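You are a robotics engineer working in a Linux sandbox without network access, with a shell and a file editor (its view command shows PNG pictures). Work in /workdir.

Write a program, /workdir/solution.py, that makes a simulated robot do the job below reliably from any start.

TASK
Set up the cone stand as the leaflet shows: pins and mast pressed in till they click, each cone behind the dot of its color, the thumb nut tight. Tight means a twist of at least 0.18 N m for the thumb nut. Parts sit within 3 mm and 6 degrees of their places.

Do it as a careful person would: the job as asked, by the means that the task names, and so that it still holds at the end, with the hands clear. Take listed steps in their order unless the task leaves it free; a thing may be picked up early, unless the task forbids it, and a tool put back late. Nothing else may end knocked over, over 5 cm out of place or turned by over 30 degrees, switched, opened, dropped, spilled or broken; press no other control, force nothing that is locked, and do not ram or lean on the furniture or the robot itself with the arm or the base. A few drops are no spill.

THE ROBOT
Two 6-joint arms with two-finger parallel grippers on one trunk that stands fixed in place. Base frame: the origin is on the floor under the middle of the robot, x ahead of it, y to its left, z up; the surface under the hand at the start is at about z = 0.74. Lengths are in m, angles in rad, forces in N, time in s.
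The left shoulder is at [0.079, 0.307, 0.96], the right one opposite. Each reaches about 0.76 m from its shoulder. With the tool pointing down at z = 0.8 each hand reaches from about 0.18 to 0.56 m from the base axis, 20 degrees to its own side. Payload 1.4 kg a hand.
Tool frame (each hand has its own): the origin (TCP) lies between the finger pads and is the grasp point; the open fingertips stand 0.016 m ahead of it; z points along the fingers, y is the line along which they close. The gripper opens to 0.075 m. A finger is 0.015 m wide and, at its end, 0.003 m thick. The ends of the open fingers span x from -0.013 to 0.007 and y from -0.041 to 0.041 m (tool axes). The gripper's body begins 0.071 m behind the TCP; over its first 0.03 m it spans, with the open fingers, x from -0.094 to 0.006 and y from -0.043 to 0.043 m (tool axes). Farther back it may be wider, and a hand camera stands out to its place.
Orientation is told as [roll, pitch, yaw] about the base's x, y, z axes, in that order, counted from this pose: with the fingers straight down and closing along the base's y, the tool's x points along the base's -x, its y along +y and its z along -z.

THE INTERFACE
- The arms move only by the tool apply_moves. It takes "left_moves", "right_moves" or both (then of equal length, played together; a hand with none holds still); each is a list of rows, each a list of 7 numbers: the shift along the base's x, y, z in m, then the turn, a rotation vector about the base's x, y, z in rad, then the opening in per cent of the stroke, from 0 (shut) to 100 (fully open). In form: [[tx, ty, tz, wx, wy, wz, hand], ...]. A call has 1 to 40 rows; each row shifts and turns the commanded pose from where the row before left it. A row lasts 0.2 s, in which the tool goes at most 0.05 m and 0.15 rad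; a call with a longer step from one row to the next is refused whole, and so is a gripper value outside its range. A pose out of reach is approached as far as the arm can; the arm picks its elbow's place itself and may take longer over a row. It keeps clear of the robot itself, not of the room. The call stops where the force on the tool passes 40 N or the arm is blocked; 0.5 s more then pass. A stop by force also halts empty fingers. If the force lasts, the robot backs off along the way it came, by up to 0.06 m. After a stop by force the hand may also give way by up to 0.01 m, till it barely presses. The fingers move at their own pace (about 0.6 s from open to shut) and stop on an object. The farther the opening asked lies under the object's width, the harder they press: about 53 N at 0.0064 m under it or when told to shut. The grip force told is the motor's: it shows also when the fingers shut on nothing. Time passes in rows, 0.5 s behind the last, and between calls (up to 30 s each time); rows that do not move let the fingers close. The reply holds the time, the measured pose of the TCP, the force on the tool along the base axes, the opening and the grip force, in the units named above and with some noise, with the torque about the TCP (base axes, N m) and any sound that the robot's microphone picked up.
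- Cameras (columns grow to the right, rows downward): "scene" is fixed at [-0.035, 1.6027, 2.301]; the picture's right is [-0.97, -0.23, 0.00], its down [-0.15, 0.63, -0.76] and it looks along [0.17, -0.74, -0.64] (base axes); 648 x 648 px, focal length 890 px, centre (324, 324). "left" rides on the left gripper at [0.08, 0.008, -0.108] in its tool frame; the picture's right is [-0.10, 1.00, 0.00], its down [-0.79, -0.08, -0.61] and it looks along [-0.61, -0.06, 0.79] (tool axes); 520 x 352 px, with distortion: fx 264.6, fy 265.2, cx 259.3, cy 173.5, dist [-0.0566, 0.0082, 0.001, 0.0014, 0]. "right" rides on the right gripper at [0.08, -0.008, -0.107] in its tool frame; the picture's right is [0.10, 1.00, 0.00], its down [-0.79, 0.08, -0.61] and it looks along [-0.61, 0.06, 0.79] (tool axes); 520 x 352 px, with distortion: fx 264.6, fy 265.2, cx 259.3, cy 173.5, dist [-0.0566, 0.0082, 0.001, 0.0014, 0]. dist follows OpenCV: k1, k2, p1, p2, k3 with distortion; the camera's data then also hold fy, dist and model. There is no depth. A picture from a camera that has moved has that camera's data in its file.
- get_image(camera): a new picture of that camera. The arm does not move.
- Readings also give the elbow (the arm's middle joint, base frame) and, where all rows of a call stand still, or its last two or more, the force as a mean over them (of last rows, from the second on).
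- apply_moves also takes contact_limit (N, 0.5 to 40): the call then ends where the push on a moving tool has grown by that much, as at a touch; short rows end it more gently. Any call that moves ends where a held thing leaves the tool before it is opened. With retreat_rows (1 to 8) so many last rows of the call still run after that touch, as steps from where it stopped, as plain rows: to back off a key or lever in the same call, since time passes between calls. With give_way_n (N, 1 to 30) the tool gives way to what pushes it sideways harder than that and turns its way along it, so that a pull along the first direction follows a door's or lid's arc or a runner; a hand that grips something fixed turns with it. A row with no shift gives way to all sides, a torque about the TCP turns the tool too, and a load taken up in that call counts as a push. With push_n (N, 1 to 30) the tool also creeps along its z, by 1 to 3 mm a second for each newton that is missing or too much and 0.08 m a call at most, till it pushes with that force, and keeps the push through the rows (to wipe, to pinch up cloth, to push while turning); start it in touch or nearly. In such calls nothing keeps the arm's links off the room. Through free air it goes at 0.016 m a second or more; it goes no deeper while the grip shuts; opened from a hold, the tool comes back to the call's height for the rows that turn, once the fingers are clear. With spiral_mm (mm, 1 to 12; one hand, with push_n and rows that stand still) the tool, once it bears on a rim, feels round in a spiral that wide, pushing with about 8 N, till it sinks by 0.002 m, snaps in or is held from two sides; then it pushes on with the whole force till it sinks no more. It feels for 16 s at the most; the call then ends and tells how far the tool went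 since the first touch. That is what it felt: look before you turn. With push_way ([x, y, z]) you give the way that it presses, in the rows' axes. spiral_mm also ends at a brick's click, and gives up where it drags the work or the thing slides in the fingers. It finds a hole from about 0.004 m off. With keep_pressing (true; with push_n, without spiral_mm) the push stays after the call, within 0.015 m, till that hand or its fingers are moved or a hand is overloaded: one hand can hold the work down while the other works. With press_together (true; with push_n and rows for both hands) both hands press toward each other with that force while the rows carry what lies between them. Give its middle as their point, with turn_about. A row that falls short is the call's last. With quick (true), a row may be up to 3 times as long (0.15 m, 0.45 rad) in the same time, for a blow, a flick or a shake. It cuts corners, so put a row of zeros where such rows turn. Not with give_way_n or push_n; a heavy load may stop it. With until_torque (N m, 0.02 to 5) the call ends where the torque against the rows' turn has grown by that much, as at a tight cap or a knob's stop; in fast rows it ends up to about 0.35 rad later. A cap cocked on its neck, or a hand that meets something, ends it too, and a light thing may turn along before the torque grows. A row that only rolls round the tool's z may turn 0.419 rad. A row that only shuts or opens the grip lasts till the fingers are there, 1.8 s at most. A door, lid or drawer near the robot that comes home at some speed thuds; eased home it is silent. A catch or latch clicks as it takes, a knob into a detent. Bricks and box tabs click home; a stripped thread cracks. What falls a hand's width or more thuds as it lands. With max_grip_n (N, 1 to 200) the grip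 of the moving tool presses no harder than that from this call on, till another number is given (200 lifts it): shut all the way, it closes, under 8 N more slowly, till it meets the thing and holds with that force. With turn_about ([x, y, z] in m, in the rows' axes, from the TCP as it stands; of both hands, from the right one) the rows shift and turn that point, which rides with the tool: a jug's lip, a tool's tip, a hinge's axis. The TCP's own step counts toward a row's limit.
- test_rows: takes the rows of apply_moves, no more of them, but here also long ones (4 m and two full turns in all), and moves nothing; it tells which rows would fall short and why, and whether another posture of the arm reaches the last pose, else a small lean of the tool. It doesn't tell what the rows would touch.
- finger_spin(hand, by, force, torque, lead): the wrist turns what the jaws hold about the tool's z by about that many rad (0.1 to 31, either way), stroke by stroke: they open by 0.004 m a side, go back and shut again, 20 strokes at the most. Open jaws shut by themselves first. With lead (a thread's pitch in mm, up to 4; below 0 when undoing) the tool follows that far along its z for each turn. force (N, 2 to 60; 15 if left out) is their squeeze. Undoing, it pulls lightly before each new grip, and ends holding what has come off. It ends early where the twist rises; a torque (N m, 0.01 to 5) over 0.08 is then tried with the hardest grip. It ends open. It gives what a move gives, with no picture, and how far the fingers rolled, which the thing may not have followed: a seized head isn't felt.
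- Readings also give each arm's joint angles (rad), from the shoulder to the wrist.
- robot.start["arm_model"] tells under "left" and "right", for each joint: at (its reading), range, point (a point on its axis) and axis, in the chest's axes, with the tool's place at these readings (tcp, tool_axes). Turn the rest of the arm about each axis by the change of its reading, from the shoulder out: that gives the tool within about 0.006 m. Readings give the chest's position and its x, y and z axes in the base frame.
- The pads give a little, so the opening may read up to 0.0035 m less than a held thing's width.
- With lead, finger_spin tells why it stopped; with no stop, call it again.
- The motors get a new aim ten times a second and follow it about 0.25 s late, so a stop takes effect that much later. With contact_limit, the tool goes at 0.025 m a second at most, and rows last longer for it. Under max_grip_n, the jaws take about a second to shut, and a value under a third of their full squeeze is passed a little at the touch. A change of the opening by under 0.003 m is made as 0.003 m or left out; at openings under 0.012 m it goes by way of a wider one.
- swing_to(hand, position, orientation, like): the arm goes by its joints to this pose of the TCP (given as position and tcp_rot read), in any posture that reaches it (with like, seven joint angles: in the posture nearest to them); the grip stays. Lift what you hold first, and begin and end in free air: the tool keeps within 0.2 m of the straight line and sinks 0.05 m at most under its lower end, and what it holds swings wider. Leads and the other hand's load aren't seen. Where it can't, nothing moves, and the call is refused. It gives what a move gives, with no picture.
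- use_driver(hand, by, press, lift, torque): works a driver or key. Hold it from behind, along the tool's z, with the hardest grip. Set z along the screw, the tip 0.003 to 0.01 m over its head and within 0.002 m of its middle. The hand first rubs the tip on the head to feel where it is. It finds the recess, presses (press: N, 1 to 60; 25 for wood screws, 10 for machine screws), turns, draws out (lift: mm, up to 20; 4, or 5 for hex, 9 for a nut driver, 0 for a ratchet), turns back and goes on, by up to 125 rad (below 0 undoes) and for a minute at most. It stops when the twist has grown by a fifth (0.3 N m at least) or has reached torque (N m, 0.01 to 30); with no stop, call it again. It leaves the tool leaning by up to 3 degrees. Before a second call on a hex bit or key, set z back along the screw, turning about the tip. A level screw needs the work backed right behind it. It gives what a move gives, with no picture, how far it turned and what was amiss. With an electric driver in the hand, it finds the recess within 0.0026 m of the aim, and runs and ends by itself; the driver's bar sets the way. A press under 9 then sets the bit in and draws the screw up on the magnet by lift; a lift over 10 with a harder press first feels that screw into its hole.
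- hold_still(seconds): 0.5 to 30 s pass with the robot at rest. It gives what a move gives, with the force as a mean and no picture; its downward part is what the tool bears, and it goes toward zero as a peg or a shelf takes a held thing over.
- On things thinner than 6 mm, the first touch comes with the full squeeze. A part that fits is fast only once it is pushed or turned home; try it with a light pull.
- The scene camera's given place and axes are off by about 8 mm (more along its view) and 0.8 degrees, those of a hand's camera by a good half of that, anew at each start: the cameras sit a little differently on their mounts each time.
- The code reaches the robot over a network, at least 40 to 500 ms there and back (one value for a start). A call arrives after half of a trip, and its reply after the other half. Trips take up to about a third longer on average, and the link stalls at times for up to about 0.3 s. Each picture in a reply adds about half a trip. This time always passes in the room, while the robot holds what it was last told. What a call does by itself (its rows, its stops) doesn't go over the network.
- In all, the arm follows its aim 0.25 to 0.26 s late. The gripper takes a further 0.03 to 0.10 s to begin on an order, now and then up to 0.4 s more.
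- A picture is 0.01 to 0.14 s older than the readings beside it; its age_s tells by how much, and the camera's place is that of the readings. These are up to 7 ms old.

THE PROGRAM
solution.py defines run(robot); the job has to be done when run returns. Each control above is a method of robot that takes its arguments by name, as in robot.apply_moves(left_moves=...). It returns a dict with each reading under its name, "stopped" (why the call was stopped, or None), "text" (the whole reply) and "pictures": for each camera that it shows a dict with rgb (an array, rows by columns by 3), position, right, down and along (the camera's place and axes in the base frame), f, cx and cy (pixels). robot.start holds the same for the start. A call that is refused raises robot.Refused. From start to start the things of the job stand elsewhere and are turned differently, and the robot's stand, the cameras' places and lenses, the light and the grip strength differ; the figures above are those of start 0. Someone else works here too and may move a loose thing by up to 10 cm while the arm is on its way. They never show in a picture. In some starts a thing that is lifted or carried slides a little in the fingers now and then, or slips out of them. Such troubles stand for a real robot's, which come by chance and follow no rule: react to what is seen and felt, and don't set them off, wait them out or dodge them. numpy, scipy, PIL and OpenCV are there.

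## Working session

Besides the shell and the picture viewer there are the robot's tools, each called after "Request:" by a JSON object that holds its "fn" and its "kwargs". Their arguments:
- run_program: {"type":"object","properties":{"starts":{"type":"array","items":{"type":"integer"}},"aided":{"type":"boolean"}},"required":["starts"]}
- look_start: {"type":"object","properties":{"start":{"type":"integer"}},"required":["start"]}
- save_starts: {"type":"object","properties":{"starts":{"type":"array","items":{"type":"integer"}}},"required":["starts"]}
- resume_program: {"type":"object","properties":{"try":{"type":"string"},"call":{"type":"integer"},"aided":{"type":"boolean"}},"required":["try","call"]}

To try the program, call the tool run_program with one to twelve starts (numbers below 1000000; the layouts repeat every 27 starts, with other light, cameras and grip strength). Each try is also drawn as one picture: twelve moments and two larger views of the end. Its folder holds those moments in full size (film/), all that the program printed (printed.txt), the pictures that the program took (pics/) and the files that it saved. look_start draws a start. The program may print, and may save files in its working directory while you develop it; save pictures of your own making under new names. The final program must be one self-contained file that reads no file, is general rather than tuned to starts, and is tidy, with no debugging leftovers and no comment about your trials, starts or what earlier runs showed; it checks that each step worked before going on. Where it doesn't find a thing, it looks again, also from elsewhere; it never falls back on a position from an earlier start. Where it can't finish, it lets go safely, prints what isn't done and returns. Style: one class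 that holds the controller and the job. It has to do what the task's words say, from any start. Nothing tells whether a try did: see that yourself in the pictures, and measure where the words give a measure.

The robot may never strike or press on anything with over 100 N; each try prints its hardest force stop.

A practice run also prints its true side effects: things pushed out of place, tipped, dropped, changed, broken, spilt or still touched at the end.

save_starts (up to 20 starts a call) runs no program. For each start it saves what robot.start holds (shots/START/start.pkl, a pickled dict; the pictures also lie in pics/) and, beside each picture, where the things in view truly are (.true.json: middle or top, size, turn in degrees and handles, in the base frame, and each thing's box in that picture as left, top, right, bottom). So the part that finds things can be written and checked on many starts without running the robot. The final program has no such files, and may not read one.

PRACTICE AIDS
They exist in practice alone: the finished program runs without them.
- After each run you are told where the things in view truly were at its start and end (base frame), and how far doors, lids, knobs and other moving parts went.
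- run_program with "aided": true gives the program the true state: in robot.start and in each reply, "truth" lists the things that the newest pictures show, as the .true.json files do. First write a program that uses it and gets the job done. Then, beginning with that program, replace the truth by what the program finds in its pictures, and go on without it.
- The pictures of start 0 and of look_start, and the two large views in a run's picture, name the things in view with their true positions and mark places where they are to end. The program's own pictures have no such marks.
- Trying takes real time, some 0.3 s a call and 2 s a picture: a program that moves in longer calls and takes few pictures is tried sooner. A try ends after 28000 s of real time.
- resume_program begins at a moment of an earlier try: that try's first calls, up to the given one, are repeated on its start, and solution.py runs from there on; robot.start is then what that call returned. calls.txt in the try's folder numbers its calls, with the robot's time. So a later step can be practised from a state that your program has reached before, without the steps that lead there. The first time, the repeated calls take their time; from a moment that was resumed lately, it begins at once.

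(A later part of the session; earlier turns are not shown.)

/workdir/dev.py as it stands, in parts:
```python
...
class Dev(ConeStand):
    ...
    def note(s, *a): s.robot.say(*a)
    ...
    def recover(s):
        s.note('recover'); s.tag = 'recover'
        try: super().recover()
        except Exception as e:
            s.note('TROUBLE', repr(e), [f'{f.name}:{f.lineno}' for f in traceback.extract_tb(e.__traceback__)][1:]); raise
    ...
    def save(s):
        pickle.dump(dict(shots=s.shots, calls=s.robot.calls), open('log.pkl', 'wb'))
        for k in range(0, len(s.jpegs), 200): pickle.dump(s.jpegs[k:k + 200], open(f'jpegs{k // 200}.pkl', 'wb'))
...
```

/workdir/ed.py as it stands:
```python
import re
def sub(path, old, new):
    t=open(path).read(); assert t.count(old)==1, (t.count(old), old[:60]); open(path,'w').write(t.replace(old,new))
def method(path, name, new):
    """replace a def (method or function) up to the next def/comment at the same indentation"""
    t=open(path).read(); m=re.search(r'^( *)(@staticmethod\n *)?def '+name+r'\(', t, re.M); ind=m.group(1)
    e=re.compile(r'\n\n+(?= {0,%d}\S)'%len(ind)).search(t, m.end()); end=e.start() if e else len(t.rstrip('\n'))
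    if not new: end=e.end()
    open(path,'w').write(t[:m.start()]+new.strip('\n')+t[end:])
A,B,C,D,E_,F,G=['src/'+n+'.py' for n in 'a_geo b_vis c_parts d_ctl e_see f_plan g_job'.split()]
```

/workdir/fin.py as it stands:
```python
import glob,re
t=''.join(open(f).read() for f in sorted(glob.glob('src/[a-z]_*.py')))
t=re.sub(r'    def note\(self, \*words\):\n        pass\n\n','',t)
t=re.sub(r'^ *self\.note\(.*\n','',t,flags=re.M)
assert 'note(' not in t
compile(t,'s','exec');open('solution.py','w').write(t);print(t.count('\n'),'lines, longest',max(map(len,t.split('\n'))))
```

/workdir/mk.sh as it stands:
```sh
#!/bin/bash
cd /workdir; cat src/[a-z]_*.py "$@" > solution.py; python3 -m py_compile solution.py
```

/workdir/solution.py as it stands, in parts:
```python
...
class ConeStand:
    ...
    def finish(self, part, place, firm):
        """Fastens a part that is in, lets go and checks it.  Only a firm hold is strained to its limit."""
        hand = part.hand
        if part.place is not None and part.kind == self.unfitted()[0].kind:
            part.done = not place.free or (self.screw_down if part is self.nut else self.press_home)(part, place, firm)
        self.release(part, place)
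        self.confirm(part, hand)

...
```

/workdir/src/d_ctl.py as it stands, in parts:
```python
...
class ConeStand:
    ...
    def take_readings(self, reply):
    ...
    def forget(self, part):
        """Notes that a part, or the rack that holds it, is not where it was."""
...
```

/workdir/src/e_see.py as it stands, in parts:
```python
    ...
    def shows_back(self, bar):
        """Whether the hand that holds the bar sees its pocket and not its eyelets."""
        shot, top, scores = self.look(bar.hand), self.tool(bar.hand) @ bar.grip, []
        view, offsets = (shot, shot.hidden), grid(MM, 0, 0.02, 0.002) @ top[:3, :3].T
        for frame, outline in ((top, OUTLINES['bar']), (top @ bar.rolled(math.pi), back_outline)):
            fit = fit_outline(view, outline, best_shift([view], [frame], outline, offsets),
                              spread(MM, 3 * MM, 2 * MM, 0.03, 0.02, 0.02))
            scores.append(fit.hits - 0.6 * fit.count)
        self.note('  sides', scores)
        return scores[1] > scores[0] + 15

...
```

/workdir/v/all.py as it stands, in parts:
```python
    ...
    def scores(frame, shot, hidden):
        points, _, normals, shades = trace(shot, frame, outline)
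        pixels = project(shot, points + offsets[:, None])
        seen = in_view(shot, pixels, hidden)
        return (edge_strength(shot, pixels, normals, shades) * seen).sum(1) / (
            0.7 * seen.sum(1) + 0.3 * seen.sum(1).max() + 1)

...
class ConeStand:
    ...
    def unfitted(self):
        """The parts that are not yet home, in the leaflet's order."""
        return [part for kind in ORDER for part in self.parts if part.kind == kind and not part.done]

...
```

```bash
cd /workdir && ls runs/043_start364 runs/043_start424 | head -80; grep -nE "checkpoint|PULL|TROUBLE|GRASP" runs/043_start364/log.txt | head -30 | cut -c1-220; grep -nE "checkpoint|TROUBLE|GRASP" runs/043_start424/log.txt | tail -22 | cut -c1-220
```

```text
runs/043_start364:
calls.txt
cp_01_pin.pkl
cp_02_pin.pkl
cp_03_pin.pkl
cp_04_pin.pkl
cp_05_pin.pkl
cp_06_pin.pkl
cp_07_pin.pkl
cp_08_holder.pkl
cp_09_holder.pkl
cp_10_holder.pkl
cp_11_holder.pkl
cp_12_cone.pkl
cp_13_cone.pkl
cp_14_cone.pkl
cp_15_cone.pkl
cp_16_cone.pkl
cp_17_mast.pkl
cp_18_mast.pkl
film
film.png
jpegs0.pkl
jpegs1.pkl
log.pkl
log.txt
pics
printed.txt
solution.py

runs/043_start424:
calls.txt
cp_01_pin.pkl
cp_02_pin.pkl
cp_03_pin.pkl
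cp_04_pin.pkl
cp_05_holder.pkl
cp_06_holder.pkl
cp_07_holder.pkl
cp_08_holder.pkl
cp_09_holder.pkl
cp_10_cone.pkl
cp_11_cone.pkl
cp_12_cone.pkl
cp_13_cone.pkl
cp_14_mast.pkl
cp_15_mast.pkl
cp_16_bar.pkl
film
film.png
jpegs0.pkl
jpegs1.pkl
jpegs2.pkl
jpegs3.pkl
log.pkl
log.txt
pics
printed.txt
solution.py
21:[65 t134] checkpoint 01_pin call 65 cpu 19
22:[65 t134] GRASP holder  left az 30 lean 28 follow 1 roll 0 past 0 ease 0.80 [ 414.  -113.2  741.9] yaw -89.9 tilt 0.2
40:[86 t166] PULL [626.1 -46.3 740. ] yaw -15.3 tilt 0.0 -> [395.  -39.3 740. ] yaw -15.3 tilt 0.0
42:[86 t166] GRASP pin  left az 15 lean 50 follow 1 roll 0 past 0 ease 0.62 [536.2 319.2 748.7] yaw -10.4 tilt 0.6
85:[125 t232] checkpoint 02_pin call 125 cpu 34
87:[125 t232] GRASP pin  right az 30 lean 32 follow 1 roll 0 past 0 ease 0.07 [600.6 -76.  753. ] yaw -15.4 tilt 0.0
96:[143 t264] checkpoint 03_pin call 143 cpu 35
97:[143 t264] GRASP pin  left az 15 lean 50 follow 1 roll 0 past 0 ease 0.70 [549.5 378.3 748.9] yaw -10.5 tilt 0.1
334:[346 t670] checkpoint 04_pin call 346 cpu 147
335:[346 t670] GRASP pin  left az 0 lean 44 follow 1 roll 0 past 0 ease 0.77 [527.1 259.3 748.8] yaw -10.6 tilt 0.5
375:[383 t736] checkpoint 05_pin call 383 cpu 158
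377:[383 t736] GRASP pin  left az 0 lean 38 follow 1 roll 0 past 0 ease 0.06 [639.4  62.6 753. ] yaw -15.6 tilt 0.0
385:[401 t764] checkpoint 06_pin call 401 cpu 160
386:[401 t764] GRASP pin  right az 60 lean 50 follow 1 roll 0 past 0 ease 0.32 [512.7 200.5 749.3] yaw -11.0 tilt 0.4
434:[445 t856] checkpoint 07_pin call 445 cpu 172
436:[445 t856] GRASP pin  right az 30 lean 25 follow 1 roll 0 past 0 ease 0.08 [ 580.8 -146.   753. ] yaw -15.6 tilt 0.0
445:[463 t886] checkpoint 08_holder call 463 cpu 174
446:[463 t886] GRASP holder  left az 150 lean 46 follow 1 roll 0 past 0 ease 0.51 [359.6 338.1 744.2] yaw -90.5 tilt 9.5
469:[497 t942] checkpoint 09_holder call 497 cpu 181
470:[497 t942] GRASP holder  left az 150 lean 46 follow 1 roll 0 past 0 ease 0.55 [524.2 440.2 743.4] yaw -89.4 tilt 11.5
497:[534 t1008] checkpoint 10_holder call 534 cpu 189
498:[534 t1008] GRASP holder  right az 60 lean 46 follow 1 roll 0 past 0 ease 0.55 [414.2 236.2 745.1] yaw 0.3 tilt 2.3
524:[568 t1068] checkpoint 11_holder call 568 cpu 197
525:[568 t1068] GRASP holder  left az 105 lean 46 follow 1 roll 17 past 0 ease 0.08 [664.4 274.5 743.1] yaw -90.2 tilt 9.3
551:[606 t1141] checkpoint 12_cone call 606 cpu 213
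552:[606 t1141] GRASP cone green right az 90 lean 48 follow 1 roll 0 past 0 ease 0.51 [ 508.7 -269.5  746.5] yaw -90.0 tilt 0.6
585:[646 t1215] checkpoint 13_cone call 646 cpu 223
586:[646 t1215] GRASP cone red right az 75 lean 42 follow 1 roll 0 past 0 ease 0.65 [ 496.6 -405.5  746.8] yaw -90.4 tilt 0.2
616:[685 t1287] checkpoint 14_cone call 685 cpu 231
617:[685 t1287] GRASP cone blue right az 90 lean 36 follow 1 roll 0 past 0 ease 0.71 [ 616.7 -274.4  746.2] yaw -90.2 tilt 0.5
363:[403 t675] TROUBLE RuntimeError('there is no room to take the holder that way') ['fit_next:2537', 'take:2138', 'hold:2127', 'grasp:2686', 'grasp:2102', 'sight:2182']
365:[411 t690] GRASP holder  left az 90 lean 50 follow 1 roll -9 past 0 ease 0.21 [701.9  41.  740. ] yaw -92.1 tilt 1.1
383:[433 t726] checkpoint 09_holder call 433 cpu 136
384:[433 t726] GRASP holder  left az 345 lean 35 follow 1 roll 0 past 0 ease 0.65 [427.3 174.3 748.9] yaw -1.8 tilt 4.7
420:[472 t783] checkpoint 10_cone call 472 cpu 146
421:[472 t783] GRASP cone yellow right az 75 lean 23 follow 1 roll 0 past 0 ease 0.90 [ 556.6 -438.1  746.7] yaw -90.1 tilt 0.5
451:[505 t839] checkpoint 11_cone call 505 cpu 156
452:[505 t839] GRASP cone green right az 90 lean 15 follow 1 roll 0 past 0 ease 0.96 [ 471.9 -282.4  745.9] yaw -92.0 tilt 1.0
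478:[535 t886] checkpoint 12_cone call 535 cpu 167
479:[535 t886] GRASP cone red right az 75 lean 15 follow 1 roll 0 past 0 ease 0.96 [ 476.5 -466.   747. ] yaw -90.9 tilt 0.2
504:[566 t933] checkpoint 13_cone call 566 cpu 173
505:[566 t933] GRASP cone blue right az 90 lean 23 follow 1 roll 0 past 0 ease 0.86 [ 560.5 -307.1  747. ] yaw -90.2 tilt 0.6
533:[598 t981] checkpoint 14_mast call 598 cpu 179
534:[598 t981] GRASP mast  left az 0 lean 37 follow 1 roll 0 past 0 ease 0.72 [614.7 266.8 743.8] yaw 0.1 tilt 0.5
588:[653 t1085] checkpoint 15_mast call 653 cpu 201
590:[653 t1085] GRASP mast  right az 0 lean 18 follow 1 roll 0 past 0 ease 0.14 [448.5 -76.5 762.4] yaw -3.9 tilt 0.0
603:[672 t1117] checkpoint 16_bar call 672 cpu 203
604:[672 t1117] GRASP bar  right az 270 lean 30 follow 1 roll 0 past 0 ease 0.39 [ 380.8 -455.   746.5] yaw 0.1 tilt 15.9
612:[685 t1138] TROUBLE RuntimeError('the bar has left the fingers') ['fit_next:2544', 'deliver:2693', 'deliver:2193', 'travel:1315', 'follow:1195', 'check_hold:2555']
617:[707 t1171] GRASP bar  right az 270 lean 30 follow 1 roll 0 past 0 ease 0.74 [ 484.3 -376.   748.8] yaw 14.3 tilt 0.2
934:[1049 t1805] TROUBLE RuntimeError('the bar does not go in') ['fit_next:2544', 'deliver:2693', 'deliver:2194', 'insert:2259']
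1221:[1347 t2358] TROUBLE RuntimeError('the bar does not go in') ['fit_next:2544', 'deliver:2693', 'deliver:2194', 'insert:2259']
```

```bash
cd /workdir && cat > e39.py <<'EOF'
from ed import *
sub(E_, "return scores[1] > scores[0] + 15", "return scores[1] > scores[0] + 4")
EOF
python3 e39.py && cat > x13.py <<'EOF'

RESUME = ['/workdir/runs/043_start364/cp_03_pin.pkl', '/workdir/runs/043_start424/cp_16_bar.pkl']
def run(robot):
    s = Dev(robot)
    try:
        s.troubles = []
        if s.unfitted()[0].kind == 'bar':
            s.take_readings(robot.start)
            for hand in s.hands: hand.aim, hand.adrift = hand.read, True
            s.hands[1].order = 0.0; s.bar.moves = 1; s.forget(s.bar); s.recover()
        else: s.pulls = 0
        s.run()
    except Stop: pass
    except Exception as e: print('CRASH', repr(e)); s.note('CRASH', traceback.format_exc())
    finally: s.save()
EOF
./mk.sh dev.py x13.py; sed -n 140,146p runs/043_start364/calls.txt | cut -c1-150; sed -n 683,688p runs/043_start424/calls.txt | cut -c1-150
```

```text
140 261.5 s apply_moves
141 263.7 s apply_moves
142 264.1 s get_image
143 264.5 s get_image
144 270.7 s apply_moves
145 271.9 s apply_moves
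146 273.2 s apply_moves
683 1134.2 s apply_moves
684 1134.2 s get_image
685 1138.2 s apply_moves
686 1139.2 s apply_moves
687 1140.0 s apply_moves
688 1141.0 s apply_moves
```

Request:
{"fn": "resume_program", "kwargs": {"try": "runs/043_start364", "call": 143}}

```text
start 364: the program ran to its end; ended at 1743 s after 801 calls; force stops 0; side effects: none; picture: runs/045_start364/film.png
truly, at the start (base frame, m): cone stand base middle [0.551, -0.037, 0.762], turned -90.0 degrees; cone holder middle [0.527, 0.444, 0.76], turned -133.0 degrees; yellow thread cone middle [0.601, -0.415, 0.791], turned -90.0 degrees; cone holder middle [0.36, 0.337, 0.759], turned 109.0 degrees; green thread cone middle [0.511, -0.27, 0.791], turned -90.0 degrees; cone holder middle [0.667, 0.273, 0.759], turned -87.0 degrees; red thread cone middle [0.501, -0.405, 0.791], turned -90.0 degrees; cone holder middle [0.418, -0.113, 0.755], turned 131.0 degrees; blue thread cone middle [0.608, -0.275, 0.791], turned 167.0 degrees; thread guide bar middle [0.359, -0.323, 0.748], turned 89.0 degrees; spool pin middle [0.548, 0.379, 0.793], turned -101.0 degrees; spool pin middle [0.537, 0.32, 0.793], turned -101.0 degrees; spool pin middle [0.526, 0.261, 0.793], turned -101.0 degrees; spool pin middle [0.515, 0.202, 0.793], turned -101.0 degrees; square mast middle [0.616, 0.305, 0.843], turned -101.0 degrees; thumb nut middle [0.592, 0.208, 0.755], turned -101.0 degrees
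truly, at the end (base frame, m): cone stand base middle [0.417, -0.052, 0.762], turned -113.0 degrees; yellow thread cone middle [0.444, 0.054, 0.807], turned -34.0 degrees; cone holder middle [0.417, -0.012, 0.776], turned 53.0 degrees; green thread cone middle [0.416, -0.013, 0.807], turned -35.0 degrees; cone holder middle [0.36, -0.144, 0.776], turned -150.0 degrees; red thread cone middle [0.39, -0.079, 0.807], turned -21.0 degrees; blue thread cone middle [0.361, -0.145, 0.807], turned -173.0 degrees; thread guide bar middle [0.456, -0.069, 0.931], turned 71.0 degrees; square mast middle [0.456, -0.069, 0.856], turned -113.0 degrees; thumb nut middle [0.456, -0.069, 0.947], turned -150.0 degrees; cone stand thread parts board middle [0.516, -0.347, 0.744], turned -90.0 degrees; cone stand pin parts board middle [0.511, 0.294, 0.759], turned -101.0 degrees
The cone stand is set up.
```

Request:
{"fn": "resume_program", "kwargs": {"try": "runs/043_start424", "call": 685}}

```text
start 424: the program ran to its end; ended at 1678 s after 276 calls; force stops 0; side effects: none; picture: runs/046_start424/film.png
truly, at the start (base frame, m): cone stand base middle [0.57, -0.073, 0.762], turned -93.0 degrees; cone holder middle [0.452, 0.162, 0.763], turned -156.0 degrees; yellow thread cone middle [0.559, -0.44, 0.791], turned 42.0 degrees; cone holder middle [0.702, 0.04, 0.755], turned 145.0 degrees; green thread cone middle [0.472, -0.281, 0.791], turned -164.0 degrees; cone holder middle [0.37, -0.006, 0.755], turned 85.0 degrees; red thread cone middle [0.477, -0.463, 0.791], turned -88.0 degrees; cone holder middle [0.382, -0.165, 0.755], turned -70.0 degrees; blue thread cone middle [0.563, -0.308, 0.791], turned -110.0 degrees; thread guide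 bar middle [0.378, -0.454, 0.756], turned -90.0 degrees; spool pin middle [0.536, 0.325, 0.793], turned -90.0 degrees; spool pin middle [0.536, 0.265, 0.793], turned -90.0 degrees; spool pin middle [0.536, 0.205, 0.793], turned -90.0 degrees; spool pin middle [0.536, 0.145, 0.793], turned -90.0 degrees; square mast middle [0.616, 0.265, 0.843], turned -90.0 degrees; thumb nut middle [0.611, 0.165, 0.755], turned -90.0 degrees
truly, at the end (base frame, m): cone stand base middle [0.407, -0.075, 0.762], turned -94.0 degrees; cone holder middle [0.394, -0.037, 0.776], turned 144.0 degrees; yellow thread cone middle [0.398, 0.034, 0.807], turned 100.0 degrees; cone holder middle [0.384, -0.181, 0.776], turned 82.0 degrees; green thread cone middle [0.395, -0.037, 0.807], turned -94.0 degrees; cone holder middle [0.398, 0.035, 0.776], turned 111.0 degrees; red thread cone middle [0.389, -0.109, 0.807], turned -1.0 degrees; cone holder middle [0.388, -0.11, 0.776], turned -18.0 degrees; blue thread cone middle [0.385, -0.182, 0.807], turned -60.0 degrees; thread guide bar middle [0.45, -0.077, 0.931], turned -98.0 degrees; square mast middle [0.45, -0.078, 0.856], turned 176.0 degrees; thumb nut middle [0.45, -0.078, 0.947], turned -144.0 degrees; cone stand thread parts board middle [0.489, -0.403, 0.744], turned -88.0 degrees
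The cone stand is set up.
```

```bash
cd /workdir; for r in 045_start364 046_start424; do echo == $r; grep -E "TURN|offered|took|sides|TROUBLE|PULL|  base |drag|GRASP|REFIT" runs/$r/log.txt | cut -c1-190; done
rm -rf old/src_046; cp -r src old/src_046; python3 fin.py; python3 -m pyflakes solution.py 2>/dev/null | head; grep -n "#" solution.py | cut -c1-170 | head -100
```

```text
== 045_start364
[143 t0] PULL [625.6 -46.4 740. ] yaw -15.5 tilt 0.0 -> [395.  -39.4 740. ] yaw -15.5 tilt 0.0
[143 t0] GRASP pin  right az 45 lean 38 follow 1 roll 0 past 0 ease 0.15 [600.5 -76.8 749. ] yaw -15.5 tilt 0.0
[154 t279]     drag 10 rest 60.0 moved 12.1 [-32.5 -24.6  25.    1.1  -3.   -0.5] [ 3.5  2.1 -0.3]
[155 t282]     drag 11 rest 47.9 moved 15.7 [-22.7 -15.6  16.7   0.6  -2.6  -0.3] [12.1  2.8  0.2]
[156 t284]     drag 12 rest 32.2 moved 14.5 [-12.5  -7.9   9.8   1.1  -2.2  -0.2] [ 2.4 -0.5 -0.3]
[157 t287]     drag 13 rest 17.7 moved 8.6 [-7.5 -3.6  4.2  0.6 -2.1 -0.1] [9.7 2.3 0. ]
[158 t289]     drag 14 rest 9.1 moved 5.0 [-4.6 -0.4  1.6  0.3 -1.1 -0.2] [-1.1 -2.6  0.5]
[163 t296]   base True [576.2 -47.3 740. ] yaw -21.7 tilt 0.0
[163 t296] PULL [576.2 -47.3 740. ] yaw -21.7 tilt 0.0 -> [395.  -40.3 740. ] yaw -21.7 tilt 0.0
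[163 t296] GRASP pin  right az 45 lean 25 follow 1 roll 0 past 0 ease 0.22 [548.  -74.8 749. ] yaw -21.7 tilt 0.0
[173 t310]     drag 10 rest 60.0 moved 10.6 [-41.6 -19.9  17.9   0.8  -2.6   0.6] [ 8.4  2.1 -0.5]
[174 t313]     drag 11 rest 49.4 moved 11.3 [-32.1 -15.4  13.6   0.7  -2.9   0.8] [ 2.3 -0.6 -0.1]
[175 t316]     drag 13 rest 38.1 moved 10.4 [-23.7 -10.9   9.4   0.4  -2.7   0.6] [ 0.3 -1.  -2.6]
[176 t318]     drag 14 rest 27.7 moved 14.0 [-12.2  -5.2   3.8   0.3  -2.3   0.9] [13.   5.2 -0.2]
[177 t321]     drag 15 rest 13.7 moved 12.1 [-1.6 -0.9 -0.1  0.1 -0.8  0.1] [ 3.2  0.1 -3.6]
[182 t328]   base True [522.  -48.9 740. ] yaw -25.0 tilt 0.0
[182 t328] PULL [522.  -48.9 740. ] yaw -25.0 tilt 0.0 -> [400.  -41.9 740. ] yaw -25.0 tilt 0.0
[182 t328] GRASP socket  right az 0 lean 28 follow 1 roll 0 past 0 ease 0.74 [561.  -67.1 761. ] yaw -25.0 tilt 0.0
[193 t344]     drag 10 rest 122.2 moved 17.4 [-85.5  41.5  44.3  -0.9  -2.4  -0.5] [ 6.7  2.6 -0.2]
[194 t347]     drag 10 rest 104.8 moved 18.0 [-71.   33.2  37.5  -0.6  -1.8  -1.2] [ 2.7  1.5 -0.4]
[195 t349]     drag 11 rest 86.9 moved 14.9 [-58.4  28.7  30.6  -1.   -2.5  -1.7] [2.8 1.2 0. ]
[196 t351]     drag 11 rest 72.0 moved 17.8 [-44.1  21.4  22.9  -1.1  -1.7  -2.1] [ 9.9  4.7 -0.1]
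[197 t354]     drag 11 rest 54.1 moved 16.2 [-30.6  15.6  16.1  -1.   -2.   -2.1] [ 2.9 -0.2  1. ]
[198 t357]     drag 12 rest 37.9 moved 17.7 [-16.6   8.2   8.1  -0.8  -1.6  -2. ] [11.7  6.   0.3]
[199 t359]     drag 12 rest 20.2 moved 15.2 [-5.2  0.6  1.2 -0.9 -1.  -1.4] [11.5  9.4  0.9]
[204 t366]   base True [416.8 -52.4 740. ] yaw -23.6 tilt 0.0
[204 t366] GRASP pin  left az 0 lean 25 follow 1 roll 0 past 0 ease 0.99 [516.8 201.3 749. ] yaw -10.5 tilt 0.1
[249 t445] GRASP pin  left az 0 lean 25 follow 1 roll 0 past 0 ease 0.99 [525.3 258.6 750. ] yaw -11.2 tilt 0.2
[297 t529] GRASP pin  left az 15 lean 25 follow 1 roll 0 past 0 ease 1.00 [549.4 376.8 748.5] yaw -11.5 tilt 0.2
[337 t598] GRASP holder  left az 165 lean 20 follow 1 roll 0 past 0 ease 0.85 [524.2 440.2 743.4] yaw -89.4 tilt 11.5
[374 t667] GRASP holder  left az 105 lean 12 follow 1 roll 0 past 0 ease 0.97 [359.6 338.1 744.2] yaw -90.5 tilt 9.5
[407 t724] GRASP holder  left az 345 lean 12 follow 1 roll 0 past 0 ease 0.99 [414.2 236.2 745.1] yaw 0.3 tilt 2.3
[441 t782] GRASP holder  left az 135 lean 54 follow 1 roll 0 past 0 ease 0.10 [664.4 274.5 743.1] yaw -90.2 tilt 9.3
[466 t836] GRASP holder  left az 345 lean 28 follow 1 roll 0 past 0 ease 0.78 [420.2 235.8 747.8] yaw -0.6 tilt 0.8
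[500 t892] GRASP cone yellow right az 75 lean 30 follow 1 roll 0 past 0 ease 0.81 [ 598.1 -413.5  746.3] yaw -90.0 tilt 0.6
[537 t972] GRASP cone green right az 90 lean 15 follow 1 roll 0 past 0 ease 0.99 [ 508.7 -269.5  746.5] yaw -90.0 tilt 0.6
[572 t1032] GRASP cone red right az 75 lean 15 follow 1 roll 0 past 0 ease 0.98 [ 499.1 -409.8  746.2] yaw -90.5 tilt 0.6
[602 t1083] GRASP cone blue right az 90 lean 30 follow 1 roll 0 past 0 ease 0.81 [ 610.7 -279.5  746.3] yaw -90.7 tilt 0.2
[635 t1137] GRASP mast  left az 0 lean 37 follow 1 roll 0 past 0 ease 0.74 [615.8 303.7 742.9] yaw -11.2 tilt 0.4
[710 t1283] REFIT mast
[710 t1283] GRASP mast  right az 90 lean 18 follow 1 roll 0 past 0 ease 0.13 [455.5 -68.4 761. ] yaw -23.2 tilt 0.0
[730 t1319] GRASP bar  right az 90 lean 23 follow 1 roll 0 past 0 ease 0.50 [ 356.4 -322.6  739.7] yaw -1.4 tilt 3.3
[766 t1379] GRASP nut  left az 75 lean 38 follow 1 roll 0 past 0 ease 0.77 [592.8 208.1 744.7] yaw -90.1 tilt 1.1
== 046_start424
[694 t1171] GRASP bar  right az 270 lean 30 follow 1 roll 0 past 0 ease 0.74 [ 484.2 -374.3  748.7] yaw 14.0 tilt 0.4
[706 t1217]   sides [-13.0, 58.400000000000006]
[710 t1230]   offered 245/261 [ 3.7 -8.   4.5 -2.2  0.5  0.2]
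[712 t1237]   offered 284/311 [ 0.6  0.3  1.6 -0.1  0.2 -0.1]
[714 t1245]   offered 255/370 [ 0.5 -0.2 -0.2 -0.4  0.   0.2]
[716 t1257]   took over 21.8 [46.6  0.8  2.5] yaw 89.8 tilt 157.1
[730 t1279] GRASP bar  left az 270 lean 40 follow 1 roll 0 past 0 ease 0.39 [412.9 247.6 748.2] yaw -0.1 tilt 1.3
[741 t1290]   sides [61.0, 42.400000000000006]
[775 t1356] GRASP nut  left az 75 lean 38 follow 1 roll 0 past 0 ease 0.77 [610.2 171.3 744.8] yaw -90.1 tilt 2.4
2680 lines, longest 132
23:TABLE, TRAY, RIM = 0.74, 0.748, 0.755   # heights of the table, a tray's floor and its rim
25:# ------------------------------------------------------------------------------------ poses
134:# -------------------------------------------------------------------------------------- arm
141:JOINT_LAG = np.array([6, 13, 10, 10, 10, 8]) * 1e-3   # how far friction keeps each joint behind
143:# An arm's errors, and how large they may be: the joints' offsets, three joints' sag under the arm's
144:# weight, the tool's six-vector and the shoulder's shift.
237:# -------------------------------------------------------------------------------- clearance
286:# --------------------------------------------------------------------------------- pictures
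347:# An outline is an array of rows (point, tangent, shade).  Seen from the camera, it runs
348:# counterclockwise round what it bounds; shade is 1 where that is darker than its surround,
349:# -1 where it is lighter and 0 where it may be either.
475:# ---------------------------------------------------------------------------------- gripper
477:# The open fingers' outline as the left camera sees it (mm, tool frame); the right is its mirror.
507:# ------------------------------------------------------------------------------------- base
508:# Its frame lies on the table under its middle; x points away from the row of dots.
522:# How much red, green and blue a spot of each colour takes from the base's cream.
601:# ------------------------------------------------------------------------------------ parts
602:# A part's frame lies in the middle of its underside, with z up; the bar runs along its y.
604:# The stacked convex pieces of each kind: half x, half y, lower and upper radius, low, high (mm).
615:# Circles on a kind's top: y, radius (mm) and shade.
647:    if kind == 'nut':    # it is wider between its chamfers
716:        self.frame, self.last = None, (0.4, 0.0, TABLE)    # no frame: it is lost
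717:        self.parent, self.seat = parent, seat              # seat: its pose in the parent's frame
718:        self.place, self.moves, self.refits = None, 0, 0   # place: the one that it has gone into
719:        self.hand, self.grip = None, None                  # grip: its pose in the tool's frame
720:        self.hold, self.doubt = None, None                 # the grip without the arm's error, its covariance
721:        self.holds, self.origin = [], None                 # the first grip, squared and not; the tool's pose then
780:# ---------------------------------------------------------------------------------- finding
782:# Against the base's cream: log of red and of blue over green, tolerance, least and most green.
787:# For each kind: its tint, and the height, half x, half y and radius of its middle section (mm).
790:# The same for the kinds that can fall over, as they lie along y; how far up them that middle is; and their poses then.
795:# The bar on its edge, and tipped from there so far that it falls upright.
938:# ----------------------------------------------------------------------------------- grasps
958:# Further grips, good only for fetching a part from where it is hard to reach: the lean (degrees), and how
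959:# far past the part's middle the pads lie (mm).
964:# Leans against a fallen part's own axis: those that it can be stood up with, and those good only for fetching it.
967:# Where a part is tried, one after the other, against where it should fit: x, y and yaw on a widening spiral.
1003:# ------------------------------------------------------------------------------- controller
1009:SIGHT = np.array([-math.sin(19 * DEG), 0, math.cos(19 * DEG)])   # past the fingers, tool axes
1010:# Views from above as the left hand takes them: x, y, yaw and lean (degrees).
1017:GIVE = 0.35 * MM        # how far the readings sink for each newton that the hand presses with
1019:PITCH, STIFF, TIGHT = 1 * MM, 0.12, 0.26    # of the nut's thread; twists where it bears and where it is tight
1020:NUT_CLEAR = 3.5 * MM    # the hand follows the nut no farther down than this above its seat
1021:PULSE = np.array([0.35, 0.7, 1, 1, 1, 0.5, 0])       # shares of a push, one a row
1022:OFFER_WIDE = 0.05       # how far a hand opens for what the other holds out
1025:ROOMY, BARELY = 0.15, 0.01    # eases that are asked for as a rule, and as a last resort
1026:TOOL_DOUBT = spread(*[1.2 * MM] * 3, *[0.004] * 3)   # what the calibration leaves open
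1034:        self.state = np.zeros(39)     # the errors of both arms, then the base's x, y and yaw
1043:        self.colours = None           # of the base's dots from left to right, once it is found
1052:        self.ceiling = TABLE + 0.2    # all that is not yet surveyed is taken to be lower than this
1053:        self.bare = self.tray = self.field = None    # maps of the ground; the field is where a steel rod would stand out
1057:        self.least = ROOMY            # the least ease that a plan has to have
1058:        self.failures = []            # hands and poses of grasps that have failed
1059:        self.depth = 0.395            # how far ahead the base may stand
1062:    # ---- readings and commands
1237:    # ---- paths
1343:    # ---- cameras and calibration
1520:    # ---- finding the parts
1689:        if lies(part.frame):    # one end may rest on something, which only several shots can tell
1733:    # ---- measuring a held part
1833:        shot.other = hand, hand.q, hand.opening    # the other hand is behind the bar and hides none of it
1880:    # ---- planning a grasp
1914:            if balls[0, 0] < 0.33:    # the robot keeps off its own body by its readings
2132:    # ---- taking a part
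2222:        if there and sunk > 0 and not lies(part.frame):    # far out, the calibration has the arm too low
2251:    # ---- setting a part down
2284:        if part is self.nut:    # should it need another hold, that is to be a different one
2454:            if height < PITCH or resisted:    # the grip is made as hard as the twist needs, and no harder
2489:    # ---- bringing the base within reach
2496:        near = self.depth - 0.7 * max(0.0, -0.06 - start[1, 3])    # the left arm has to reach its socket
2528:            most = min(1.0, 0.06 / norm(whole)) if handle.kind == 'pin' else 1.0    # a pull off the middle turns it
2562:    # ---- the job
2599:            if plan.ease == 0 and plan.part.fallen and 0 < behind < 0.04:    # the base is to make room
```

```bash
cd /workdir && cp solution.py old/solution_047.py && head -24 solution.py && ls runs | sed 's/.*_start//' | sort -n | uniq | awk '$1>=277' | tr '\n' ' '
```

```text
"""Sets up the cone stand: pins, holders, cones, mast, guide bar and thumb nut.

The arms' readings are off by millimetres and degrees, so the hand cameras do the measuring.
Each camera is first tied to its fingers, then both arms are calibrated on the stand's base, and
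every part is found by fitting its outline to the edges in a picture.  Poses are 4 x 4 matrices.
"""
import copy
import functools
import itertools
import math
import re
from types import SimpleNamespace as Record

import cv2
import numpy as np
from scipy.linalg import block_diag
from scipy.ndimage import distance_transform_edt
from scipy.spatial.transform import Rotation

MM = 0.001
DEG = math.pi / 180
UP = np.array([0.0, 0.0, 1.0])
TABLE, TRAY, RIM = 0.74, 0.748, 0.755   # heights of the table, a tray's floor and its rim

283 285 289 310 312 316 337 339 343 364 366 370 393 397 420 424 447 451 474 
```

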